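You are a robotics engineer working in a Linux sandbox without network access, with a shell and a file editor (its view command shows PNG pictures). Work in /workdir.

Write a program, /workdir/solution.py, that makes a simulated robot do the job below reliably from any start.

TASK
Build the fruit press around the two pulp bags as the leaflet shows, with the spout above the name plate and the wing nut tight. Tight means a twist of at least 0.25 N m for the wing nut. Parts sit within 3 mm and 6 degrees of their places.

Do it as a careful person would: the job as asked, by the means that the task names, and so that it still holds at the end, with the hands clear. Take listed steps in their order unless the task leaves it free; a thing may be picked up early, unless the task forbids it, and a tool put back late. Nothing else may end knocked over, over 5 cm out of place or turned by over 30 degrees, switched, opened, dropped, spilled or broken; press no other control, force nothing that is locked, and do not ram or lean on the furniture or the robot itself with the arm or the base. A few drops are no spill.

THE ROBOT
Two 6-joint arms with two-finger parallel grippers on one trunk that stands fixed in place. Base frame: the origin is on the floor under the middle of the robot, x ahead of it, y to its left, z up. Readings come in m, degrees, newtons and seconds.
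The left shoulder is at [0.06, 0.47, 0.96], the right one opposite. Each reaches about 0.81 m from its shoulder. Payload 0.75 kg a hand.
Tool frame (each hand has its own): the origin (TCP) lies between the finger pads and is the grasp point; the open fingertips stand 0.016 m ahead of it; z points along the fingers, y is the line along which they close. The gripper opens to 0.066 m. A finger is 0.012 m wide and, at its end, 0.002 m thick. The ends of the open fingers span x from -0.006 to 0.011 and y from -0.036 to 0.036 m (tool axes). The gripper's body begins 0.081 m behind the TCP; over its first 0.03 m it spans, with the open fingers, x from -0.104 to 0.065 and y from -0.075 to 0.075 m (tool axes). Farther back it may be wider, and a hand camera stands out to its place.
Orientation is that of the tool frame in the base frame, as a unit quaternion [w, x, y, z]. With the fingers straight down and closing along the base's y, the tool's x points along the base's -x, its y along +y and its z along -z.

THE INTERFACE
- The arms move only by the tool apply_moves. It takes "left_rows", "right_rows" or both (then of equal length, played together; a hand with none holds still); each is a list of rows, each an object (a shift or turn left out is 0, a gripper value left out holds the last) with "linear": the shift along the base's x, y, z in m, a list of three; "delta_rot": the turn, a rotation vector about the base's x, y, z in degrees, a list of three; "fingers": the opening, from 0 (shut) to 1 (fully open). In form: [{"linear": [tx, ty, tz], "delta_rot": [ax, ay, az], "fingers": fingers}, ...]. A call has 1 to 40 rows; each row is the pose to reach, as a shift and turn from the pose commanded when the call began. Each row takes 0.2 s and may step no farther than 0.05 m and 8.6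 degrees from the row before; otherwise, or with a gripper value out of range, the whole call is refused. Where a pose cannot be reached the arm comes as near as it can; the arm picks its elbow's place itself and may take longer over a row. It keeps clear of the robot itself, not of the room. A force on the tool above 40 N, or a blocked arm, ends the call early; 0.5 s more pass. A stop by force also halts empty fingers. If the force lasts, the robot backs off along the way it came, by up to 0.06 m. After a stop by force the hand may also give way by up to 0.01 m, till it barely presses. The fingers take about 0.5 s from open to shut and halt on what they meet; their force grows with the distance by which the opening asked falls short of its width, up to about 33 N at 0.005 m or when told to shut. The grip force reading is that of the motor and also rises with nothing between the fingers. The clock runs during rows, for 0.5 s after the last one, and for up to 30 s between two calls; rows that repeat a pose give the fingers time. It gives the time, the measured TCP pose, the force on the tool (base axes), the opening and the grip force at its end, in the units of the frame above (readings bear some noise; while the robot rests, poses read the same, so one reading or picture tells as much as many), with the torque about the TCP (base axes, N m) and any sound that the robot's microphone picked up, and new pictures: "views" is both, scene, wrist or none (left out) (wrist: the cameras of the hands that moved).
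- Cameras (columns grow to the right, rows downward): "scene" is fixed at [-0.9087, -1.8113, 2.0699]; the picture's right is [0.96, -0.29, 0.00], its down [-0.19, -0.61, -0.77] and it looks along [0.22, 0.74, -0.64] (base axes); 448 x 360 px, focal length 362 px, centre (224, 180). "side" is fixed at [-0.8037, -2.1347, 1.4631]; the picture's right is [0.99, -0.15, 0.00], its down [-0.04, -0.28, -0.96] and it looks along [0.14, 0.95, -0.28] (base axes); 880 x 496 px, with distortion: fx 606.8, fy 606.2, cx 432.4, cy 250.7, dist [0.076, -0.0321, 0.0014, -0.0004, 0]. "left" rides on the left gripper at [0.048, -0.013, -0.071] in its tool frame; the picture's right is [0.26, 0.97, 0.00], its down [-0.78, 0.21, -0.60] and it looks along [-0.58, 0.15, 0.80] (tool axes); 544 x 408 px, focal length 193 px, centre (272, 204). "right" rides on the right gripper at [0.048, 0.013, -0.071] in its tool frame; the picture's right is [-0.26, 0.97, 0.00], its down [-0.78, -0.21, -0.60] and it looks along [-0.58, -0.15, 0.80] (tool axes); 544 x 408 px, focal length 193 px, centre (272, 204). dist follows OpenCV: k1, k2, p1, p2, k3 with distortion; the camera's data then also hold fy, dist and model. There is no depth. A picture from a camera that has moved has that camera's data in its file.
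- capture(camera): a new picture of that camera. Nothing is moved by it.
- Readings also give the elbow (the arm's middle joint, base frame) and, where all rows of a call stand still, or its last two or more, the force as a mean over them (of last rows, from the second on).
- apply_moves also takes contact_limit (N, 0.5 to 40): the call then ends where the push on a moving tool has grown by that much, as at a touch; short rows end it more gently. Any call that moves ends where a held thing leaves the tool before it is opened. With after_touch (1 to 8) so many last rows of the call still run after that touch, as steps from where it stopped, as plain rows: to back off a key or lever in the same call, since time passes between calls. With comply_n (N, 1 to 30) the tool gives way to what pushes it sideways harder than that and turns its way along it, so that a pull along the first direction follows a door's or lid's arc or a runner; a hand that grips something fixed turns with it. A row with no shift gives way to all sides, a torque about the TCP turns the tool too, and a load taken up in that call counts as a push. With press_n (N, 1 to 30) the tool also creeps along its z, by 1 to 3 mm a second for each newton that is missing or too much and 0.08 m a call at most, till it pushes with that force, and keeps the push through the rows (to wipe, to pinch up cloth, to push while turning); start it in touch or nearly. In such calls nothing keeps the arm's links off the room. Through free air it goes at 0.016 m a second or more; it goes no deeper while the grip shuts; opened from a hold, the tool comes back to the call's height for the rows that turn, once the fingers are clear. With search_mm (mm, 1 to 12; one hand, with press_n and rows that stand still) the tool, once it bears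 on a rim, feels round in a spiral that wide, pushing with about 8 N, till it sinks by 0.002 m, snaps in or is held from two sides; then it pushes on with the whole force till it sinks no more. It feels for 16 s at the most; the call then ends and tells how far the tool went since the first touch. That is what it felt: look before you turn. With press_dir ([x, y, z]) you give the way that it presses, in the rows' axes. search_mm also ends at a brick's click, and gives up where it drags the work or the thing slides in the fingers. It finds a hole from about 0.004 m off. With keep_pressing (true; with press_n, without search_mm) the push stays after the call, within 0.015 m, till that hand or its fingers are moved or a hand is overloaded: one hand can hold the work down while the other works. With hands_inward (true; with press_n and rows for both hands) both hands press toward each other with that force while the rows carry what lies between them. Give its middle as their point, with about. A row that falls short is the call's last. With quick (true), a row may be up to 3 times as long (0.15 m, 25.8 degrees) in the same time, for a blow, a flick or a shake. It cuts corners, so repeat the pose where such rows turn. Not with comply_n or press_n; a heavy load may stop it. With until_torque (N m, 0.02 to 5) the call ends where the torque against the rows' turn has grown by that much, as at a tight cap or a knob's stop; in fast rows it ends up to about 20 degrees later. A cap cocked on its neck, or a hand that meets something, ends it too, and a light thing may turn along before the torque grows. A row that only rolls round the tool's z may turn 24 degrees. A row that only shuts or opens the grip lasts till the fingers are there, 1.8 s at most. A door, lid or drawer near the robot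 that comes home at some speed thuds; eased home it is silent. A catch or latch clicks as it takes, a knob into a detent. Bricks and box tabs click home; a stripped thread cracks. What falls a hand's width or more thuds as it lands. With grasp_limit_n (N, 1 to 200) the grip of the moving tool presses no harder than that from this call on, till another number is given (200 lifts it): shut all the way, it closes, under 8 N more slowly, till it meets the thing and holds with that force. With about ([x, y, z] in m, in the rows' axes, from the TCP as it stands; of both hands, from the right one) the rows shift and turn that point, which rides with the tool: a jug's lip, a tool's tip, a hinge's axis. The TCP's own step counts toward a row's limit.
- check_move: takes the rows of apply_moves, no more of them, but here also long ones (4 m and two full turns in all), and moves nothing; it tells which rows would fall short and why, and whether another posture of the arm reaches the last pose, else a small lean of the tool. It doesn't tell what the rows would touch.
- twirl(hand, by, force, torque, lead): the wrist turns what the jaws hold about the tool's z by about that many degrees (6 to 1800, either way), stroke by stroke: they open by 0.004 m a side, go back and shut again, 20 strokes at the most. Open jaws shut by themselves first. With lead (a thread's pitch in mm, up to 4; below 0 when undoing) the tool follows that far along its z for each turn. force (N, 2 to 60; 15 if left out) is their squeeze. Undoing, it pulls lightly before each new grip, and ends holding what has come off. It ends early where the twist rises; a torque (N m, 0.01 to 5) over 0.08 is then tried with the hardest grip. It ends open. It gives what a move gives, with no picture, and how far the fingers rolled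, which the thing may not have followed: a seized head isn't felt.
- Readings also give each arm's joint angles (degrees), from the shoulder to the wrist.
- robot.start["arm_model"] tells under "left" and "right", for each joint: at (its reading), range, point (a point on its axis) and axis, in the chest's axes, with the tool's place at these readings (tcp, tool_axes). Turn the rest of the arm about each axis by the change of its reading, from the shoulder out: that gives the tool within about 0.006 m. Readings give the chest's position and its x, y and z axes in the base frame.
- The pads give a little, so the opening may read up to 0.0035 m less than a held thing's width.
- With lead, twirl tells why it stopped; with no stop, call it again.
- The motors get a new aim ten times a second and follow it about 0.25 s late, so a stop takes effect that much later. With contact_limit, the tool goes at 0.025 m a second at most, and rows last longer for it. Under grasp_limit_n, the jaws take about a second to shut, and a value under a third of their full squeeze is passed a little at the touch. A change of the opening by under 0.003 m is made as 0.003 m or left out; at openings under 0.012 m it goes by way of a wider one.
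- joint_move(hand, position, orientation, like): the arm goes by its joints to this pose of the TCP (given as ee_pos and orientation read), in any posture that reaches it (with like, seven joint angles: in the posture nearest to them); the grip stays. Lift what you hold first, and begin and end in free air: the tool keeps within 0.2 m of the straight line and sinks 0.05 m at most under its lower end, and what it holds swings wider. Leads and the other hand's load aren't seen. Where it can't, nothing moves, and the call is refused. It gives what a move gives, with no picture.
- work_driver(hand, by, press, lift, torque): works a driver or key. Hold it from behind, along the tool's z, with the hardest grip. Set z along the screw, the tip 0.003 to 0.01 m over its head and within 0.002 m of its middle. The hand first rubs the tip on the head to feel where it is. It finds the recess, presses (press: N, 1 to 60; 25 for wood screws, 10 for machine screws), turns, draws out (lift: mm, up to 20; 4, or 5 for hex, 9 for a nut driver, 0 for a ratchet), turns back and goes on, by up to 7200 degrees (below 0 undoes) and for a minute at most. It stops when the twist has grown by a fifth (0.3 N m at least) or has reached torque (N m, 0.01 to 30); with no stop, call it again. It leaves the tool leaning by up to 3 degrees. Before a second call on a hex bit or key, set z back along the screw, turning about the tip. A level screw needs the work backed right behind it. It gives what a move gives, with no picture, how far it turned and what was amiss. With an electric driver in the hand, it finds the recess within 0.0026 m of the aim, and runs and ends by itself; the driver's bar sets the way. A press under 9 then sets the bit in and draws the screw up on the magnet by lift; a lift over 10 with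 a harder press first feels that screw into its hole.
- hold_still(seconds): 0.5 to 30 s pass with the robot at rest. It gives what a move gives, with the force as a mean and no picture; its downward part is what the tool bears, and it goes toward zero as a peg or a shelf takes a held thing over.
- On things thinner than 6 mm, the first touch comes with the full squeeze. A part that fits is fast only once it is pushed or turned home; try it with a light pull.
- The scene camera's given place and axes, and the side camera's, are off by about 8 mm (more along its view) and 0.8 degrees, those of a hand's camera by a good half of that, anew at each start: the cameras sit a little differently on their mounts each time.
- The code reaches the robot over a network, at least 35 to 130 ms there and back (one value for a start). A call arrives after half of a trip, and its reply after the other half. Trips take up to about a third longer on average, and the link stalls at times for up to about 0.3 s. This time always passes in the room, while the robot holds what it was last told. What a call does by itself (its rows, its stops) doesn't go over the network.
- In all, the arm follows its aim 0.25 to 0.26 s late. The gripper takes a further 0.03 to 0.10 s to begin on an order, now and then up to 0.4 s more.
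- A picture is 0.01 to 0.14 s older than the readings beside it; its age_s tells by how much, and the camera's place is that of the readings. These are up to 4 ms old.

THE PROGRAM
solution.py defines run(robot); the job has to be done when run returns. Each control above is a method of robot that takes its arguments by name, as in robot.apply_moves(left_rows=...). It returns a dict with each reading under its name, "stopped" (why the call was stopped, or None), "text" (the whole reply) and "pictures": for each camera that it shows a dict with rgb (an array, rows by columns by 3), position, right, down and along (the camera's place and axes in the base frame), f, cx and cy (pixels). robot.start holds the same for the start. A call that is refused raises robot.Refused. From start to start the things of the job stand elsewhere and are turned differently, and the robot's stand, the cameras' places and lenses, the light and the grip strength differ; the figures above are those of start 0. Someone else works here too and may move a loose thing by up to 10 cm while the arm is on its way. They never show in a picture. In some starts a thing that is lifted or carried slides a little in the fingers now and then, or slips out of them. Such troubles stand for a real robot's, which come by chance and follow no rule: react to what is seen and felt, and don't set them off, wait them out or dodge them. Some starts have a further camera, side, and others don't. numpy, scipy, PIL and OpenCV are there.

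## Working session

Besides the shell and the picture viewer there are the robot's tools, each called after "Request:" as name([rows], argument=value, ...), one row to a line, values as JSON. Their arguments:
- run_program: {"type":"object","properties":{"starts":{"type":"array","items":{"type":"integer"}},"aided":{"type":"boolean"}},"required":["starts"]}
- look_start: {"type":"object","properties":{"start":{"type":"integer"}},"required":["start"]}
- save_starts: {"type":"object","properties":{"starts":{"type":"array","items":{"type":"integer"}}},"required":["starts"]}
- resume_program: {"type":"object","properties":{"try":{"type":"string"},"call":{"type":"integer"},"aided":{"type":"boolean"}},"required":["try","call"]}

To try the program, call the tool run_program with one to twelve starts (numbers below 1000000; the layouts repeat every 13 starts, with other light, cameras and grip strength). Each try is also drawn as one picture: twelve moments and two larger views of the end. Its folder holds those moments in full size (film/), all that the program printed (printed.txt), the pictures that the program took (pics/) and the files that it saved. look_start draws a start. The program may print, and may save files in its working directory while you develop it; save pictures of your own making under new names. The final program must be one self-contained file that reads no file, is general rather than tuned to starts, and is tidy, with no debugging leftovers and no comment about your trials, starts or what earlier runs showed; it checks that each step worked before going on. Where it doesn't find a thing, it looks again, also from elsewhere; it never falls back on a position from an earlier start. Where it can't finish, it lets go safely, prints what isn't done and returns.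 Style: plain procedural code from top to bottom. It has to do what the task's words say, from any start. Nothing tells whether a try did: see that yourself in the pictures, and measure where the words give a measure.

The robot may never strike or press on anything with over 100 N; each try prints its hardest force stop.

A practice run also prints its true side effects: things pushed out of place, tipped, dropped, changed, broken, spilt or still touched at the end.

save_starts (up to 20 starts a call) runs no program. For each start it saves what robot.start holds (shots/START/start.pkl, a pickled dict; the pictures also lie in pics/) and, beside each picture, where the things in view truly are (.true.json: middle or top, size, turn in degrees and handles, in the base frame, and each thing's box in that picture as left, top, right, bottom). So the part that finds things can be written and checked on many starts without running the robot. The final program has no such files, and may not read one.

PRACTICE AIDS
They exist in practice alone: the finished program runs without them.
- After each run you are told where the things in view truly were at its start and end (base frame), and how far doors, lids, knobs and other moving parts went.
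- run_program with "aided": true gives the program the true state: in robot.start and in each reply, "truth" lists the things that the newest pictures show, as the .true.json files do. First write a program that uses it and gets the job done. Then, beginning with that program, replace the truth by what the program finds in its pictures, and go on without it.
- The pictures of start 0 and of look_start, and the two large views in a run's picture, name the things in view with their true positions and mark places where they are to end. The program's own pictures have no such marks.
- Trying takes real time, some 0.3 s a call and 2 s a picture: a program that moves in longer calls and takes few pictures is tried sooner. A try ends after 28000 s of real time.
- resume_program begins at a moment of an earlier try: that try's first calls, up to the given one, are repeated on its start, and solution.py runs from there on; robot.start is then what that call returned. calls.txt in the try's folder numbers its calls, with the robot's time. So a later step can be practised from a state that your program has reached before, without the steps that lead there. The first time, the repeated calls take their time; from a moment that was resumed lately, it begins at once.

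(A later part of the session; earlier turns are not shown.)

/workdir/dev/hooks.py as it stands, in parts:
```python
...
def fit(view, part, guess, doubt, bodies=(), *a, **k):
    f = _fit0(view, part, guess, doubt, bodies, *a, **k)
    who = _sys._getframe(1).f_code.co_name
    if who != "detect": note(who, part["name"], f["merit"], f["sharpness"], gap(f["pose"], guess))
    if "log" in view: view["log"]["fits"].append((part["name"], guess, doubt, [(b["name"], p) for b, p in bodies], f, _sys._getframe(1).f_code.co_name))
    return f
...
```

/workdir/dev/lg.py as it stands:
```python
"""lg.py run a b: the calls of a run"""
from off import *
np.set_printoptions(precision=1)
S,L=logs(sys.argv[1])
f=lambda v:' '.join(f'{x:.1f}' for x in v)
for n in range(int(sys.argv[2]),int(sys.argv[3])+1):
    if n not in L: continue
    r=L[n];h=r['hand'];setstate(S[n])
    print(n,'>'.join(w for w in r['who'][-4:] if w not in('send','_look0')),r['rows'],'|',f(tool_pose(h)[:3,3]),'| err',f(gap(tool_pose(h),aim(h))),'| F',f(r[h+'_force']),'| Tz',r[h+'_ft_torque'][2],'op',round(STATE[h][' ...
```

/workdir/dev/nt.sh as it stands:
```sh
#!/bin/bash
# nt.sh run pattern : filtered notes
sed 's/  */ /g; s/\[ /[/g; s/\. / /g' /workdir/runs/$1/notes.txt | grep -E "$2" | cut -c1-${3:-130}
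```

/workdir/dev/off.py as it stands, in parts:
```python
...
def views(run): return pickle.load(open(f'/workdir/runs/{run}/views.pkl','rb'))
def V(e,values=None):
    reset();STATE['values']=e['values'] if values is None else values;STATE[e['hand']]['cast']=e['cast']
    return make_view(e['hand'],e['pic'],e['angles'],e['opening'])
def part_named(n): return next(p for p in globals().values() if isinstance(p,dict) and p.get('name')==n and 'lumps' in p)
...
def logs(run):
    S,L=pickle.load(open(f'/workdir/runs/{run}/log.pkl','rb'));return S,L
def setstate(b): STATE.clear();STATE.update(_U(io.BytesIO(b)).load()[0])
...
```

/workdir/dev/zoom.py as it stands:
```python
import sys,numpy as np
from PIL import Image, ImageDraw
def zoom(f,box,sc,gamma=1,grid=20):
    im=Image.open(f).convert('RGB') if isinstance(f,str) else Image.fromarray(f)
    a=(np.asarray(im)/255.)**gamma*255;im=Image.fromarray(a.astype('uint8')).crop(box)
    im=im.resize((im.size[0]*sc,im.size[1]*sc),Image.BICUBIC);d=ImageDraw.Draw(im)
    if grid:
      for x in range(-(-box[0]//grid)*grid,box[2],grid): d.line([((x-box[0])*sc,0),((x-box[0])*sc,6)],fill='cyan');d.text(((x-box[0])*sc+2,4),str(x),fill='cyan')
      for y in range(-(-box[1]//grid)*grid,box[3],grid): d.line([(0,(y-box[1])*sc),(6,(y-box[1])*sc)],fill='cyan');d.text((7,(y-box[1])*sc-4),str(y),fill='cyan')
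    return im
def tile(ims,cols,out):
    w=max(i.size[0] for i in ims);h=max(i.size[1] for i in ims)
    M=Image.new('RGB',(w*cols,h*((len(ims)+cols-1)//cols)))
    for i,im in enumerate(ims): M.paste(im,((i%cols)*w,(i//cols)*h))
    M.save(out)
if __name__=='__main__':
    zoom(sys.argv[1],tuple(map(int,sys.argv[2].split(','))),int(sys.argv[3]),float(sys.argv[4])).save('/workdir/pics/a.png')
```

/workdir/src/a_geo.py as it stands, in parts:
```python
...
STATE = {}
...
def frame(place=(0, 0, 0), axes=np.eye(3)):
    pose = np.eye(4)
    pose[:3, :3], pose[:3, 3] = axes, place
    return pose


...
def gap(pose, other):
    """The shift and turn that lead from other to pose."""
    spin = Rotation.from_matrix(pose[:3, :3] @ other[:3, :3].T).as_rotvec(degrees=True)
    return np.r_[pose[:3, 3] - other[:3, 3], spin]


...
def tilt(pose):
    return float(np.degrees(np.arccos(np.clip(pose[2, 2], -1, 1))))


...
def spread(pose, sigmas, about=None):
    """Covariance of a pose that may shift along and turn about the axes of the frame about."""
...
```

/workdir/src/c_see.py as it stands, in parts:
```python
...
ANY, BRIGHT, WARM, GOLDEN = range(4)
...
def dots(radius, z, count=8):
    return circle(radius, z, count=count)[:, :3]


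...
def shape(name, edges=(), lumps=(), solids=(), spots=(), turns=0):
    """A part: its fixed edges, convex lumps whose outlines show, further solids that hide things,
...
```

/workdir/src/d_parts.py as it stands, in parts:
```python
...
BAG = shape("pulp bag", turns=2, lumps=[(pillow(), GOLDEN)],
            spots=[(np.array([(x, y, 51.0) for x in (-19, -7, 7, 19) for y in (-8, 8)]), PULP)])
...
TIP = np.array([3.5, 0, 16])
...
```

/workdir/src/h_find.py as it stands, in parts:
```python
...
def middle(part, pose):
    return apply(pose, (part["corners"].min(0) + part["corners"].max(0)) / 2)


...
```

View /workdir/pics/a.png

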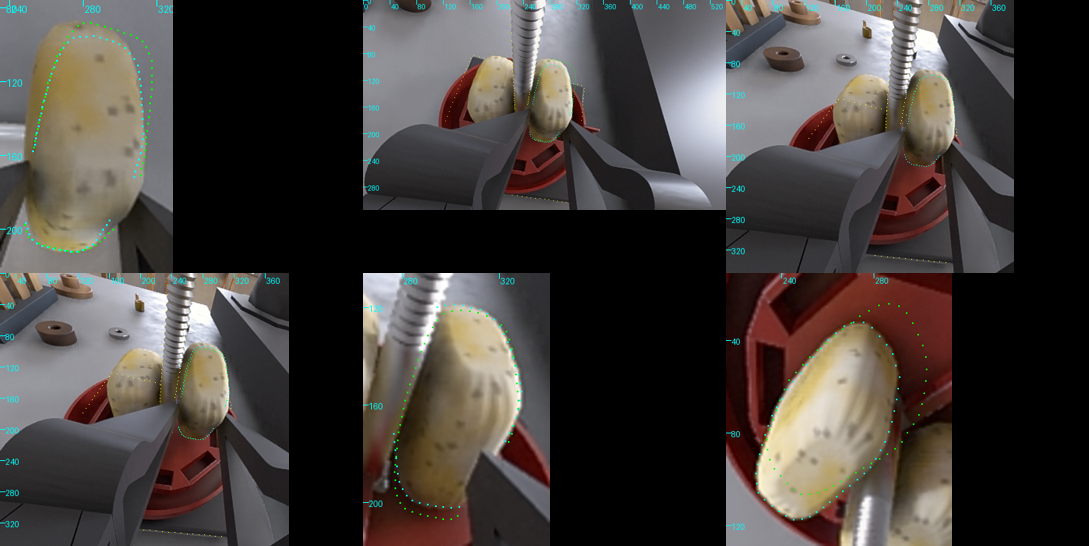

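```bash
cd /workdir/dev; cat > q2.py <<'E'
from off import *
np.set_printoptions(precision=1)
for run in sys.argv[1:]:
  W=views(run)
  for i,e in enumerate(W):
    F=[x for x in e['fits'] if x[0]=='pulp bag']
    if F and e['who'] in('build_in','check_seat') and W[i-1]['who']=='line_up':
        n,g,d,B,f,who=F[0];v=V(e);B=[(part_named(b),x) for b,x in B];s=fit(v,BAG,g,spread(g,[5,5,2,2,2,8]),B)
        v=V(W[i-1]);F0=[x for x in W[i-1]['fits'] if x[0]=='pulp bag'];g0=F0[0][1]
        a=fit(v,BAG,g0,spread(g0,[5,1,5,6,12,6],v['tool']@frame(TIP)),B)
        print(run,i,'seat',round(s['sharpness'],2),middle(BAG,s['pose'])-middle(BAG,g),gap(s['pose'],g)[5].round(),'| hand',round(F0[0][4]['sharpness'],2),round(a['sharpness'],2),middle(BAG,a['pose'])-middle(BAG,g0),gap(a['pose'],g0)[3:], 'lean',round(180-tilt(v['tool'])),round(v['tool'][2,0],1))
E
python q2.py 025_start0 031_start15 031_start16 031_start19; ./nt.sh 031_start16 "v5[56]\]" 90; ./nt.sh 031_start17 "v4[45]\]" 90;  ./nt.sh 031_start19 "v11[45]\]" 90; python lg.py 031_start19 695 698 1 | cut -c1-60,120-200; python lg.py 031_start16 364 366 1
```

```text
025_start0 51 seat 0.66 [0.4 0.  0.9] -1.0 | hand 0.47 0.45 [-0.4 -1.3  0.6] [-2.5  1.1 -0.1] lean 55 -0.8
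025_start0 56 seat 0.69 [ 0.4 -1.7  1.9] 1.0 | hand 0.7 0.71 [ 0.1  0.1 -0.2] [-2.7 -0.9  1.6] lean 25 -0.4
031_start15 67 seat 0.6 [ 1.2 -4.   2.8] 2.0 | hand 0.55 0.62 [ 0.3 -0.3 -0.6] [-0.7 -1.4  1.7] lean 43 0.7
031_start16 54 seat 0.65 [-1.7  0.   2. ] 1.0 | hand 0.49 0.68 [0.5 0.4 0.2] [-4.6 -0.8  2.4] lean 43 0.7
031_start16 61 seat 0.63 [-1.1 -8.8  2.2] 7.0 | hand 0.4 0.6 [2.5 2.7 3.2] [-8.3  2.5  6.5] lean 74 1.0
031_start19 46 seat 0.68 [-0.9 -1.1  1.6] -0.0 | hand 0.61 0.72 [-0.1  0.7  0.3] [-4.2 -0.1  1.7] lean 43 0.7
031_start19 50 seat 0.69 [-1.1  0.1  1.3] 1.0 | hand 0.52 0.66 [0.  0.6 0.7] [-1.5 -1.9  2.6] lean 43 0.7
[316 v55] sight_loose pulp bag 0.50 0.62 [-3.1 2 -0.2 0.1 -0 0.9]
[323 v56] sight_load pulp bag 0.20 0.25 [0.3 0.4 -0.5 0 0.2 0.1]
[323 v56] sight_load pulp bag 0.20 0.24 [-4.3 0.2 -4.9 -0.1 17.6 0.8]
[323 v56] room 7.22
[210 v44] sight_loose pulp bag 0.46 0.52 [-0.3 -0.8 0.3 0 0 -1.7]
[218 v45] sight_load pulp bag 0.37 0.42 [-0.3 0 1.1 0.1 -0.1 -0 ]
[218 v45] sight_load pulp bag 0.51 0.61 [1.8 0.3 4.3 0.4 -8.5 0.5]
[218 v45] room -4.29
[227 v45] MISHAP the pulp bag needs another grip
[696 v114] check_seat spacer 0.53 0.57 [-0.3 0.4 -0.6 -0.7 0.9 -0 ]
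[696 v114] check_seat spacer 0.53 0.56 [-0.4 0.3 -0.5 -0.9 1.3 -0 ]
[696 v114] SITS spacer 0.53 0.53 [-0.3 0.4 -0.6 -0.7 0.9 -0 ]
[696 v114] STEP 16 spacer 1952.30
[697 v114] MISHAP a place is out of reach
[701 v115] find_press base 0.54 0.65 [-0.4 0.2 -0.4 0.6 0.4 -0 ]
[701 v115] MISHAP a place is out of reach
695 build_in>let_go>move 15 | 344.0 -124.4 943.1 | err -0.5 | dq 0.1 -0.1 -0.0 -0.0 0.1 0.3 q [51 19 86 -1 74  1]
696 build_in>check_seat>look>look 1 | 344.1 -124.4 943.1 | ep 55.5 | dq 0.1 -0.1 -0.1 -0.0 0.1 0.3 q [51 19 86 -1 74  1]
697 pick_up>travel>move 8 | 343.9 -124.3 996.4 | err -0.6 0. 0.0 -0.1 0.1 0.1 -0.0 0.1 q [51 17 79  0 84  1]
698 persist>let_off>fingers 6 | 343.8 -125.5 996.6 | err -0..5 | dq 0.1 -0.1 0.1 -0.1 0.2 0.1 q [51 17 79 -1 84  1]
364 find_press>view_from_above>move 8 | 290.5 -23.1 1023.8 | err -0.1 -0.0 3.2 -0.0 -0.3 0.1 | F -1.3 1.8 -1.6 | Tz 0.06 op 65.9 | dq 0.1 -0.1 -0.4 -0.4 0.3 0.3 q [62 19 73  7 61 -2]
365 find_press>view_from_above>look>look 1 | 289.8 -23.4 1023.9 | err -0.7 -0.3 3.4 -0.3 0.0 0.1 | F -0.6 1.8 -1.2 | Tz 0.08 op 65.9 | dq 0.1 -0.2 -0.3 0.0 0.2 0.2 q [62 19 73  7 61 -2]
366 pick_up>travel>move 14 | 293.5 -125.5 963.6 | err 0.0 0.0 0.0 0.0 0.0 0.0 | F -6.8 18.7 4.5 | Tz 0.37 op 46.4 | dq 0.0 0.0 0.0 0.0 0.0 0.0 q [ 63  33  68  21  38 -23]
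```

```bash
cd /workdir/dev; cat > q3.py <<'E'
from off import *
np.set_printoptions(precision=1)
T={'025_start0':((339,-115),[(362,-123),(319,-113)]),'031_start19':((334,-127),[(355,-133),(310,-124)]),'031_start15':((323,-131),[(346,-140)]),'031_start16':((324,-135),[(344,-144),(300,-144)])}
def model(a,b,c,p):
    d=np.vstack([dots(np.cos(t), np.sin(t), 24) for t in np.radians(np.arange(-82.5, 90, 15))])
    return shape("pulp bag",turns=2,lumps=[(d/np.linalg.norm(d,p,axis=1)[:,None]*[a,b,c]+[0,0,27],GOLDEN)],spots=BAG['spots'])
D=[]
for run,(c,bags) in T.items():
    W=views(run);k=0
    for i,e in enumerate(W):
        F=[x for x in e['fits'] if x[0]=='pulp bag']
        if F and e['who'] in('build_in','check_seat') and W[i-1]['who']=='line_up':
            P=[x for x in W[i-1]['fits'] if x[0]=='base'][-1][4]['pose'];n,g,d,B,f,who=F[0]
            g=frame(P[:3,3]+[bags[k][0]-c[0],bags[k][1]-c[1],49],g[:3,:3]);k+=1
            D.append((V(e),g,[(part_named(b),x) for b,x in B]))
for m in ((28.5,14,27,4),(29.2,14.5,27.7,4),(28.5,15,27,4),(29,15,27.5,4),(29,15,27.5,3.5),(30,15,27,3.5),(28.5,14.5,27,5),(30,15,28,3)):
    M=model(*m);R=[]
    for v,g,B in D:
        f=fit(v,M,g,spread(g,[5,5,5,2,2,8]),B,800);R.append(np.r_[middle(M,f['pose'])-middle(M,g),100*f['sharpness']])
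    print(m,np.mean(R,0),np.std(R,0))
E
python q3.py
```

```text
(28.5, 14, 27, 4) [ 0.1  2.3  1.1 65.3] [0.8 1.5 0.7 3.7]
(29.2, 14.5, 27.7, 4) [-0.6  0.4 -1.5 65.6] [0.6 1.5 0.6 3.8]
(28.5, 15, 27, 4) [-0.6  0.1 -1.1 63.2] [0.5 2.1 1.2 3.7]
(29, 15, 27.5, 4) [-0.7 -0.1 -1.6 64.2] [0.5 2.3 0.7 3.8]
(29, 15, 27.5, 3.5) [-0.   1.6  0.6 67.6] [0.5 1.9 0.7 7.3]
(30, 15, 27, 3.5) [-0.3  0.7 -0.4 66.9] [0.5 2.1 1.  7.9]
(28.5, 14.5, 27, 5) [-0.9 -0.9 -2.7 59.8] [0.7 2.  1.2 4.8]
(30, 15, 28, 3) [ 0.2  2.4  1.3 65.1] [0.7 2.  1.1 7. ]
```

```bash
cd /workdir/dev; cat > q4.py <<'E'
from off import *
S,L=logs('031_start19');setstate(S[696])
print([(p['name'],x[:3,3].round()) for p,x in STATE['loose']])
E
python q4.py; ./nt.sh 031_start19 "sight_loose (spacer|wash|wing|press)"; python - <<'E'
import sys;sys.path.insert(0,'/workdir/dev')
from off import *
for i,e in enumerate(views('031_start19')):
    if e['who']=='view_from_above':
        r=[(n[:6],round(f['merit'],2),f['pose'][:2,3].astype(int).tolist()) for n,g,d,B,f,w in e['fits'] if f['merit']>.3 and n not in('base','pan','rack of staves')]
        if r: print(i,r)
E
```

```text
[('spacer', array([ 785., -128.,  750.])), ('washer', array([ 366., -266.,  750.])), ('wing nut', array([ 430., -420.,  749.])), ('rack', array([ 618., -318.,  749.]))]
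[68 v26] sight_loose spacer 0.81 0.84 [-0.4 0.1 -0.5 -0 -0 -0 ]
[643 v106] sight_loose pressing plate 0.80 0.83 [-0.5 -1 0.8 -0.1 -0.2 0 ]
[670 v110] sight_loose spacer 0.79 0.82 [-0.1 -0.2 -0.5 -0 0 -0 ]
18 [('pulp b', np.float64(0.46), [657, 343]), ('pulp b', np.float64(0.44), [680, 288]), ('pulp b', np.float64(0.41), [659, 344]), ('hoop', np.float64(0.37), [821, -174]), ('hoop', np.float64(0.32), [784, 24])]
21 [('hoop', np.float64(0.79), [458, 297]), ('hoop', np.float64(0.3), [774, 140])]
22 [('spacer', np.float64(0.56), [785, -127]), ('washer', np.float64(0.34), [486, 340]), ('washer', np.float64(0.34), [441, 347])]
23 [('spacer', np.float64(0.74), [391, -173]), ('spacer', np.float64(0.67), [461, -291]), ('spacer', np.float64(0.51), [784, -117]), ('washer', np.float64(0.57), [366, -265]), ('wing n', np.float64(0.57), [430, -420]), ('wing n', np.float64(0.55), [430, -420]), ('wing n', np.float64(0.56), [430, -420]), ('pressi', np.float64(0.77), [541, -512])]
98 [('hoop', np.float64(0.3), [768, 99])]
99 [('hoop', np.float64(0.8), [461, 236]), ('hoop', np.float64(0.35), [813, -171]), ('hoop', np.float64(0.3), [786, 22])]
```

```bash
cd /workdir; wc -l src/*.py; cat src/a_geo.py src/b_arm.py
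```

```text
  100 src/a_geo.py
  193 src/b_arm.py
  113 src/c_see.py
   82 src/d_parts.py
  239 src/e_vision.py
  156 src/f_calib.py
   74 src/g_plan.py
  155 src/h_find.py
  186 src/i_hand.py
  201 src/j_build.py
   34 src/z_run.py
 1533 total
"""Builds the fruit press. Lengths are in mm, angles in degrees, poses are 4 x 4 matrices."""
import cv2
import numpy as np
from scipy.optimize import least_squares
from scipy.spatial import ConvexHull
from scipy.spatial.transform import Rotation

TABLE = 750.0
HANDS = ("left", "right")
STATE = {}


class Mishap(Exception):
    """Something did not go as meant; the step can be tried again."""


# ---------------------------------------------------------------- geometry

def turn(vector):
    return cv2.Rodrigues(np.radians(np.asarray(vector, float)))[0]


def rz(angle):
    return turn([0, 0, angle])


def ry(angle):
    return turn([0, angle, 0])


def frame(place=(0, 0, 0), axes=np.eye(3)):
    pose = np.eye(4)
    pose[:3, :3], pose[:3, 3] = axes, place
    return pose


def inv(pose):
    return frame(-pose[:3, :3].T @ pose[:3, 3], pose[:3, :3].T)


def apply(pose, points):
    return np.asarray(points) @ pose[:3, :3].T + pose[:3, 3]


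def shifted(pose, shift):
    return frame(pose[:3, 3] + shift, pose[:3, :3])


def raised(pose, height):
    return shifted(pose, [0, 0, height])


def turned(pose, count=24):
    """A pose with its turns about its own z."""
    return [pose @ frame(axes=rz(360 * k / count)) for k in range(count)]


def nudge(pose, step):
    return frame(pose[:3, 3] + step[:3], turn(step[3:]) @ pose[:3, :3])


def gap(pose, other):
    """The shift and turn that lead from other to pose."""
    spin = Rotation.from_matrix(pose[:3, :3] @ other[:3, :3].T).as_rotvec(degrees=True)
    return np.r_[pose[:3, 3] - other[:3, 3], spin]


def size(vector):
    return float(np.linalg.norm(vector))


def apart(pose, other):
    """Distance as seen from above."""
    return size(pose[:2, 3] - other[:2, 3])


def bearing(vector):
    return float(np.degrees(np.arctan2(vector[1], vector[0])))


def yaw(pose):
    return bearing(pose[:3, 0])


def tilt(pose):
    return float(np.degrees(np.arccos(np.clip(pose[2, 2], -1, 1))))


def wrap(angle, period=360):
    return (angle + period / 2) % period - period / 2


def spread(pose, sigmas, about=None):
    """Covariance of a pose that may shift along and turn about the axes of the frame about."""
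    about = frame(pose[:3, 3]) if about is None else about
    axes, lever = about[:3, :3].T, pose[:3, 3] - about[:3, 3]
    modes = np.block([[axes, np.zeros((3, 3))], [np.radians(np.cross(axes, lever)), axes]])
    return modes.T @ np.diag(np.square(sigmas)) @ modes


# ---------------------------------------------------------------- arms

SIDE = {"left": -1, "right": 1}
SHOULDER = {"left": np.array([60, 470, 960.0]), "right": np.array([60, -470, 960.0])}
UPPER_ARM, ELBOW_BEND, FOREARM, WRIST = 305.86, 11.227, 300.0, 199.7
LOWEST = np.array([-120, -60, 27, -150, 10, -170])
HIGHEST = np.array([120, 66, 160, 150, 120, 170])
FRICTION = np.array([0.3, 0.7, 0.45, 0.1, 0.1, 0.3])    # how far each joint trails its command
SAG = np.array([0, 0.15, 0.17, 0.8, 0.6, 0])            # degrees for each N m of weight
DOWN = np.diag([-1.0, 1, -1])
OPEN = 66.0


def links(hand, q):
    """The tool's pose, and a point and the axis of each joint."""
    side = SIDE[hand]
    waist = rz(side * q[0])
    fore = waist @ ry(q[1] + q[2])
    rolled = fore @ rz(side * q[3])
    axes = rolled @ ry(q[4]) @ rz(side * q[5])
    shoulder = SHOULDER[hand]
    elbow = shoulder + UPPER_ARM * (waist @ ry(q[1] + ELBOW_BEND))[:, 2]
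    wrist = elbow + FOREARM * fore[:, 2]
    return (frame(wrist + WRIST * axes[:, 2], axes), [shoulder, shoulder, elbow, wrist, wrist, wrist],
            [side * waist[:, 2], waist[:, 1], waist[:, 1], side * fore[:, 2], rolled[:, 1], side * axes[:, 2]])


def solve(hand, pose):
    """Joint angles for a pose; the arm is stretched where the pose is too far."""
    side = SIDE[hand]
    wrist = pose[:3, 3] - WRIST * pose[:3, 2] - SHOULDER[hand]
    bend = np.arccos(np.clip((wrist @ wrist - UPPER_ARM ** 2 - FOREARM ** 2) / (2 * UPPER_ARM * FOREARM), -1, 1))
    upper = np.arctan2(size(wrist[:2]), wrist[2]) - np.arctan2(FOREARM * np.sin(bend), UPPER_ARM + FOREARM * np.cos(bend))
    rest = (rz(bearing(wrist)) @ ry(np.degrees(upper + bend))).T @ pose[:3, :3]
    return np.array([side * bearing(wrist), np.degrees(upper) - ELBOW_BEND, np.degrees(bend) + ELBOW_BEND,
                     side * bearing(rest[:, 2]), tilt(rest), side * bearing([-rest[2, 0], rest[2, 1]])])


def sag(hand, q):
    """How far the arm's own weight pulls each joint off its command."""
    tool, points, axes = links(hand, q)
    shoulder, elbow, wrist = points[1:4]
    masses = [(0.79, shoulder + 0.68 * (elbow - shoulder), 2), (0.73, elbow + 0.62 * (wrist - elbow), 3),
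              (0.72, wrist + 92 * tool[:3, 2] - 10 * tool[:3, 0], 6)]
    return SAG * [sum(np.cross(centre - points[j], [0, 0, -0.00981 * mass]) @ axes[j]
                      for mass, centre, borne_by in masses if j < borne_by) for j in range(6)]


def errors(hand, values=None):
    """The calibration of an arm: six joint offsets, the shift and turn of its camera, the shift of its shoulder."""
    start = 15 * HANDS.index(hand)
    return (STATE["values"] if values is None else values)[start:start + 15]


def true_pose(hand, angles, values=None):
    known = errors(hand, values)
    return shifted(links(hand, angles + known[:6])[0], known[12:])


def motor_angles(hand, pose):
    known = errors(hand)
    return solve(hand, shifted(pose, -known[12:])) - known[:6]


def leeway(hand, pose):
    """How far inside their working ranges the joints are at a pose."""
    q = motor_angles(hand, pose)
    return min((q - LOWEST).min(), (HIGHEST - q).min())


def tool_pose(hand):
    """Where the tool truly is."""
    return true_pose(hand, STATE[hand]["angles"])


def aim(hand):
    """Where the tool was last sent."""
    return true_pose(hand, STATE[hand]["aim"])


def heading(hand, place):
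    return bearing(np.asarray(place)[:2] - SHOULDER[hand][:2])


def leaning(toward, lean, roll=0):
    """Tool axes with the fingers pointing lean degrees off the vertical, toward a bearing."""
    return rz(toward) @ ry(-lean) @ DOWN @ rz(roll)


def take_readings(reply):
    STATE["reply"] = reply
    for hand in HANDS:
        axes = Rotation.from_quat(np.roll(reply[hand + "_orientation"], -1)).as_matrix()
        STATE[hand]["angles"] = solve(hand, frame(1000 * np.array(reply[hand + "_ee_pos"]), axes))
        STATE[hand]["opening"] = 1000 * reply[hand + "_opening"]


def correct_command(hand, gain):
    """Brings the notion of the commanded pose into line with where the free arm rests."""
    arm = STATE[hand]
    miss = gap(links(hand, arm["angles"])[0], links(hand, arm["aim"])[0])
    if size(miss[:3]) > 8 or size(miss[3:]) > 2.5:
        gain = 1
    arm["command"] = nudge(arm["command"], gain * miss)


def send(hand, path, opening=None, gain=0.0, **options):
    """Plays a list of motor angles, one for each row. False if the torque asked for ended it."""
    arm = STATE[hand]
    while path:
        piece, path = path[:22], path[22:]
        poses = [links(hand, q - sag(hand, q))[0] for q in piece]
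        steps = [gap(pose, arm["command"]) for pose in poses]
        count = int(max(size(steps[0][:3]) / 40, size(steps[0][3:]) / 7)) + 1
        steps = [steps[0] * k / count for k in range(1, count)] + steps
        rows = [{"linear": (step[:3] / 1000).tolist(), "delta_rot": step[3:].tolist()} for step in steps]
        if opening is not None:
            rows[0]["fingers"] = float(np.clip(opening / OPEN, 0, 1))
        take_readings(STATE["robot"].apply_moves(**{hand + "_rows": rows}, **options))
        arm["command"], arm["aim"] = poses[-1], piece[-1]
        if STATE["reply"]["stopped"]:
            arm["aim"] = arm["angles"]
            arm["command"] = links(hand, arm["angles"] - sag(hand, arm["angles"]) / 2)[0]
            if "until_torque" in options:
                return False
            raise Mishap(STATE["reply"]["stopped"])
    if gain:
        correct_command(hand, gain)
    return True


def route(hand, start, goal, pace):
    """Motor angles along a straight line, eased at both ends; pace is the longest step."""
    first, last = motor_angles(hand, start), motor_angles(hand, goal)
    swing = np.abs(last - first)
    spin = swing[5] + 0.5 * (swing[0] + swing[3] + swing[4])
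    count = max(1, int(np.ceil(1.3 * max(size(goal[:3, 3] - start[:3, 3]) / pace, spin / 7))))
    while True:
        shares = np.linspace(0, 1, count + 1)
        shares -= 0.3 * np.sin(2 * np.pi * shares) / (2 * np.pi)
        poses = [frame(start[:3, 3] + share * (goal[:3, 3] - start[:3, 3]),
                       true_pose(hand, first + share * (last - first))[:3, :3]) for share in shares]
        if max(size(gap(a, b)[3:]) for a, b in zip(poses, poses[1:])) < 7:
            return [motor_angles(hand, pose) for pose in poses]
        count += 1 + count // 6


def move(hand, *goals, pace=30.0, opening=None, free=True, **options):
    """Moves the tool through poses, leading each joint by its friction. free says that it ends touching nothing."""
    path, start = [STATE[hand]["aim"]], aim(hand)
    for goal in goals:
        if leeway(hand, goal) < min(-5, leeway(hand, start) - 1):
            raise Mishap("a place is out of reach")
        path += route(hand, start, goal, pace)[1:]
        start = goal
    rows, lead = [path[0]], np.zeros(6)
    for before, q in zip(path, path[1:]):
        lead = np.clip(lead + 4 * (q - before), -1, 1)
        rows.append(q + lead * FRICTION)
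    return send(hand, rows + [rows[-1], rows[-1], path[-1]], opening, 0.5 * free, **options)


def shake(hand, goal, gain=0.0):
    """Shakes the joints free of their friction."""
    q = motor_angles(hand, goal)
    send(hand, [q + (-1) ** k * (2.4 - 0.2 * k) * FRICTION * [1, 1, -1, 1, 1, 1] for k in range(13)], gain=gain)


def settle(hand, goal, within=0.7):
    """Brings the free tool to rest near a goal."""
    if size(gap(goal, aim(hand))) > 4:
        move(hand, goal, pace=10)
    for gain in (0.9, 0.6, 0.6, 0.6):
        shake(hand, goal, gain)
        if size(gap(tool_pose(hand), goal)[:3] * [1, 1, 0.7]) < within:
            break


def sink(hand, goal):
    """Brings the tool the last bit to a goal at which it may touch something."""
    move(hand, goal, pace=5, free=False)
    shake(hand, goal)
    miss = gap(goal, tool_pose(hand))[:3]
    if size(miss) > 1.5:
        shake(hand, shifted(goal, miss.clip(-3, 3)))


def fingers(hand, opening, **options):
    """Opens or shuts the jaws and gives the opening that they reach."""
    send(hand, [STATE[hand]["aim"]] * 6, opening, **options)
    return STATE[hand]["opening"]
```

```bash
cd /workdir; cat src/c_see.py src/d_parts.py
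```

```text
# ---------------------------------------------------------------- shapes

# An edge is a row of point, direction, side and kind. On its side it is brighter, warmer or yellower, as its kind says.
ANY, BRIGHT, WARM, GOLDEN = range(4)
CHANNELS = np.float32([[0.6, 0.3, 0.1], [1, -0.2, -0.8], [0, 1.6, -1.5]])


def line(a, b, side=(0, 0, 0), kind=ANY, step=3.0):
    a, b = np.array(a, float), np.array(b, float)
    count = max(2, int(size(b - a) / step))
    shares = (np.arange(count)[:, None] + 0.7) / (count + 0.4)
    return np.c_[a + shares * (b - a), np.tile(np.r_[(b - a) / size(b - a), side, kind], (count, 1))]


def circle(radius, z, outward=0, kind=ANY, count=48, notch=0):
    angles = np.radians(notch + (360 - 2 * notch) * (np.arange(count) + 0.5) / count)
    c, s, o = np.cos(angles), np.sin(angles), np.zeros(count)
    return np.c_[radius * c, radius * s, o + z, -s, c, o, outward * c, outward * s, o, o + kind]


def bore(top):
    """The edge of a chamfered hole for the spindle."""
    return circle(6.5, top - 1.2, 1, BRIGHT, 24)


def oblong(x0, x1, y0, y1, z, outward=0, kind=ANY):
    return np.vstack([line((x0, y0, z), (x1, y0, z), (0, -outward, 0), kind),
                      line((x0, y1, z), (x1, y1, z), (0, outward, 0), kind),
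                      line((x0, y0, z), (x0, y1, z), (-outward, 0, 0), kind),
                      line((x1, y0, z), (x1, y1, z), (outward, 0, 0), kind)])


def placed(edges, pose):
    axes = pose[:3, :3].T
    return np.c_[apply(pose, edges[:, :3]), edges[:, 3:6] @ axes, edges[:, 6:9] @ axes, edges[:, 9]]


def dots(radius, z, count=8):
    return circle(radius, z, count=count)[:, :3]


def box(x0, x1, y0, y1, z0, z1, bevel=0.0):
    """Corners of a box."""
    corners = np.array([(x, y, z) for x in (x0, x1) for y in (y0, y1) for z in (z0, z1)], float)
    inward = bevel * np.sign(corners.mean(0) - corners)
    return np.unique(np.vstack([corners + inward * (1 - axis) for axis in np.eye(3)]), axis=0)


def drum(radius, z0, z1, bevel=0.0, count=36):
    """Corners of an upright cylinder."""
    rims = {(radius - bevel, z0), (radius, z0 + bevel), (radius, z1 - bevel), (radius - bevel, z1)}
    return np.vstack([dots(r, z, count) for r, z in sorted(rims)])


def ring(inner, outer, z0, z1, count=16):
    """Corners of the convex pieces of a ring."""
    rims = np.array([dots(r, z, count) for r in (inner / np.cos(np.pi / count), outer) for z in (z0, z1)])
    return [np.vstack([rims[:, k - 1], rims[:, k]]) for k in range(count)]


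def faces(corners):
    return np.unique(ConvexHull(corners).equations.round(4), axis=0)


def cloud(pieces):
    """Points some 5 mm apart on the surface of convex pieces."""
    weights = np.random.default_rng(0).dirichlet([0.4] * 3, 500)
    points = np.vstack([(weights[:4000 // len(c)] @ c[ConvexHull(c).simplices]).reshape(-1, 3) for c in pieces])
    return points[np.unique(points // 5 @ [1, 1e3, 1e6], return_index=True)[1]]


def silhouette(corners, eye, kind):
    """The edges that bound a convex body as seen from the eye."""
    rays = corners - eye
    rays /= np.linalg.norm(rays, axis=1)[:, None]
    ahead = rays.max(0) + rays.min(0)
    across = np.linalg.svd(ahead[None])[2][1:]
    flat = rays @ across.T / np.maximum(rays @ ahead / size(ahead), 0.02)[:, None]
    order = cv2.convexHull(flat.astype(np.float32), returnPoints=False)[:, 0]
    following = np.roll(order, -1)
    ends = np.r_[0, np.cumsum(np.linalg.norm(rays[following] - rays[order], axis=1))]
    count = int(np.clip(ends[-1] * 60, 24, 110))
    position = np.interp((np.arange(count) + 0.5) / count * ends[-1], ends, np.arange(len(ends)))
    a, b = corners[order[position.astype(int)]], corners[following[position.astype(int)]]
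    points = a + (position % 1)[:, None] * (b - a)
    inward = np.cross(b - a, points - eye)
    inward *= np.sign((inward * (corners.mean(0) - points)).sum(1))[:, None]
    along, inward = [v / np.linalg.norm(v, axis=1)[:, None] for v in (b - a, inward)]
    return np.c_[points, along, inward, np.full(count, kind)]


def hidden(points, eye, bodies):
    """Which points lie behind the bodies, a list of parts with their poses."""
    covered = np.zeros(len(points), bool)
    for part, pose in bodies:
        local, local_eye = apply(inv(pose), points), apply(inv(pose), eye)
        for planes in part["solids"]:
            a, b = local @ planes[:, :3].T + planes[:, 3] + 0.3, planes[:, :3] @ local_eye + planes[:, 3] + 0.3
            crossing = a / np.where(np.abs(a - b) < 1e-9, 1e-9, a - b)
            enter = np.where(a > 0, np.where(b > 0, 2, crossing), 0).max(1)
            leave = np.where((a <= 0) & (b > 0), crossing, 1).min(1)
            covered |= enter < leave
    return covered


def shape(name, edges=(), lumps=(), solids=(), spots=(), turns=0):
    """A part: its fixed edges, convex lumps whose outlines show, further solids that hide things,
    spots with their tints, and how many turns about z look nearly alike (0 if it is round)."""
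    pieces = [corners for corners, _ in lumps] + list(solids)
    return {"name": name, "edges": np.vstack([np.zeros((0, 10)), *edges]), "lumps": lumps, "spots": spots, "turns": turns,
            "solids": [faces(corners) for corners in pieces], "corners": np.vstack(pieces), "cloud": cloud(pieces)}


# ---------------------------------------------------------------- the parts

# Tints are log red/green, log green/blue and log brightness against the table, then the width of each.
RED = (0.93, 0.08, -0.7, 0.4, 0.2, 0.9)
IRON = (0.0, -0.02, -0.8, 0.07, 0.08, 0.45)
STEEL = (0.02, 0.0, 0.1, 0.08, 0.08, 0.8)
YELLOW = (0.2, 0.6, -0.2, 0.2, 0.45, 0.9)
PULP = (0.11, 0.42, 0.1, 0.09, 0.33, 0.6)
BEECH = (0.22, 0.34, -0.1, 0.12, 0.18, 0.7)
OAK = (0.31, 0.36, -0.4, 0.13, 0.17, 0.6)
WALNUT = (0.28, 0.21, -0.7, 0.13, 0.13, 0.55)
BRASS = (0.22, 1.05, -0.3, 0.18, 0.5, 1.0)
SHADE = (0.0, 0.0, -1.2, 0.15, 0.15, 0.8)

DECK, SPINDLE_TOP = 32.0, 202.0             # heights on the base
FLOOR, SLOT_FLOOR, SLOT_RADIUS = 16.0, 4.0, 49.1    # measures of the pan

SPINDLE = np.vstack([drum(5.6, 48, 197, count=16), dots(4, SPINDLE_TOP, 16)])
BASE = shape("base", turns=2, lumps=[(box(-80, 80, -80, 80, 12, DECK, 2.5), ANY), (SPINDLE, ANY)],
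             edges=[oblong(-8, 8, -8, 8, 48)], solids=[box(-8, 8, -8, 8, DECK, 48)],
             spots=[(np.vstack([dots(95, DECK, 4), dots(68, DECK)]), IRON)])
NAME_PLATE = line((80.2, -44, 21.5), (80.2, 44, 21.5), step=5)[:, :3]

SLOT_EDGES = np.vstack([oblong(43.6, 54.65, -15.55, 15.55, FLOOR, 1, BRIGHT), line((58, -15.5, FLOOR), (58, 15.5, FLOOR), (-1, 0, 0), BRIGHT)])
PAN = shape(
    "pan", turns=8,
    edges=[placed(SLOT_EDGES, frame(axes=rz(45 * k))) for k in range(8)]
    + [oblong(-8.5, 8.5, -8.5, 8.5, FLOOR, 1, BRIGHT), circle(75, 21, -1, ANY, 90, 8), circle(72.45, 21, 1, BRIGHT, 90, 8),
       circle(75, 0, -1, WARM, 60, 10), oblong(-2.5, 2.5, 9.6, 39.7, 25.6), oblong(-2.5, 2.5, -39.7, -9.6, 25.6),
       line((76, 10.6, 12), (98, 10.6, 12), (0, -1, 0), WARM, 0.8), line((76, -10.6, 12), (98, -10.6, 12), (0, 1, 0), WARM, 0.8)],
    solids=[drum(75, 0, 4), drum(57, 0, FLOOR, count=16), box(-2.5, 2.5, 9.6, 39.7, 0, 25.6), box(-2.5, 2.5, -39.7, -9.6, 0, 25.6)]
    + ring(72, 75, 0, 19.8),
    spots=[(np.vstack([dots(28, FLOOR, 4), dots(66, 18), [(x, y, 10) for x in (84, 92) for y in (-4, 4)]]), RED)])


def pillow():
    directions = np.vstack([dots(np.cos(a), np.sin(a), 24) for a in np.radians(np.arange(-82.5, 90, 15))])
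    return directions / np.linalg.norm(directions, 4, axis=1)[:, None] * [28.5, 14, 27] + [0, 0, 27]


BAG = shape("pulp bag", turns=2, lumps=[(pillow(), GOLDEN)],
            spots=[(np.array([(x, y, 51.0) for x in (-19, -7, 7, 19) for y in (-8, 8)]), PULP)])

STAVE = shape("stave", turns=2, lumps=[(box(-15, 15, -5, 5, 0, 85, 0.8), GOLDEN)], edges=[oblong(-14.6, 14.6, -4.6, 4.6, 84.7)],
              spots=[(np.array([(x, y, z) for x in (-10, 0, 10) for y, z in ((0, 85), (-5, 70), (5, 70), (-5, 30), (5, 30))]), BEECH)])

RACK_SLOTS = [frame([x, y, 6]) for y in (-28, 28) for x in (-78, -26, 26, 78)]
RACK = shape("rack", turns=2, lumps=[(box(-102, 102, -40, 40, 0, 26), ANY)])
FULL_RACK = shape("rack of staves", turns=2, lumps=RACK["lumps"] + [(apply(slot, STAVE["corners"]), GOLDEN) for slot in RACK_SLOTS],
                  spots=[(np.array([apply(slot, [x, 0, 85]) for slot in RACK_SLOTS for x in (-8, 8)]), BEECH)])

HOOP = shape("hoop", edges=[circle(60.1, 16, count=72), circle(45.5, 16, count=60), circle(60, 0, count=60)],
             solids=ring(45.5, 60.3, 13.5, 16) + ring(57, 60.3, 0, 16), spots=[(dots(53, 16), STEEL)])

PLATE = shape("pressing plate", lumps=[(drum(42, 0, 12, 0.8), WARM)], solids=[drum(16.8, 0, 30)],
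              edges=[bore(30), circle(16.8, 29.8, count=36)], spots=[(dots(33, 12), OAK), (dots(12, 30, 4), OAK)])

SPACER = shape("spacer", lumps=[(drum(24, 0, 18, 0.8), ANY)], edges=[bore(18), circle(23.6, 17.6, count=36)],
               spots=[(dots(17, 18), WALNUT)])

WASHER = shape("washer", solids=[drum(19, 0, 8, 0.5)], edges=[bore(8), circle(18.9, 7.7, count=30)],
               spots=[(dots(12, 8), STEEL), (dots(2.5, 8, 5), SHADE)])

WING = np.array([(x, y, z) for x, z in ((11, 4), (28, 11), (28, 27), (21, 29), (11, 19.5)) for y in (-2.6, 2.6)])
NUT = shape("wing nut", turns=2, lumps=[(drum(12, 0, 20, 0.6), WARM), (WING, WARM), (WING * [-1, 1, 1], WARM)], edges=[bore(20)],
            spots=[(np.vstack([dots(10, 20, 4), [(x, 0, 29) for x in (-25, -19, 19, 25)]]), BRASS)])

# The gripper in the tool frame: the middle between the fingertips, the pieces of a finger, and the body.
TIP = np.array([3.5, 0, 16])
FINGER = [np.array([(x, depth, z) for x, z, depths in rims for depth in depths], float) for rims in (
    [(8.7, 16, (0, 1.8)), (-1.1, 16, (0, 1.8)), (19, -36, (5.15, 25)), (-19.7, -36, (5.15, 25))],
    [(19, -36, (5, 27)), (25, -42, (6, 28)), (27, -49, (7, 28)), (25, -55, (7, 28)), (19, -58, (8, 28)),
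     (-25, -58, (8, 28)), (-25, -51, (7, 28)), (-20, -36, (5, 27))],
    [(x, z, (8, 28)) for x in (-22, 19) for z in (-58, -81)])]
GRIPPER = [box(-17, 22, -75, 75, -108, -81), box(40, 66, -24, 24, -92, -66), box(22, 66, -24, 24, -125, -85),
           box(-104, -17, -28, 28, -145, -103), box(-35, 35, -35, 35, -235, -105)]


def jaws(opening):
    """The convex pieces of both fingers, the tips first."""
    return [(corners + [0, opening / 2, 0]) * [1, side, 1] for corners in FINGER for side in (-1, 1)]
```

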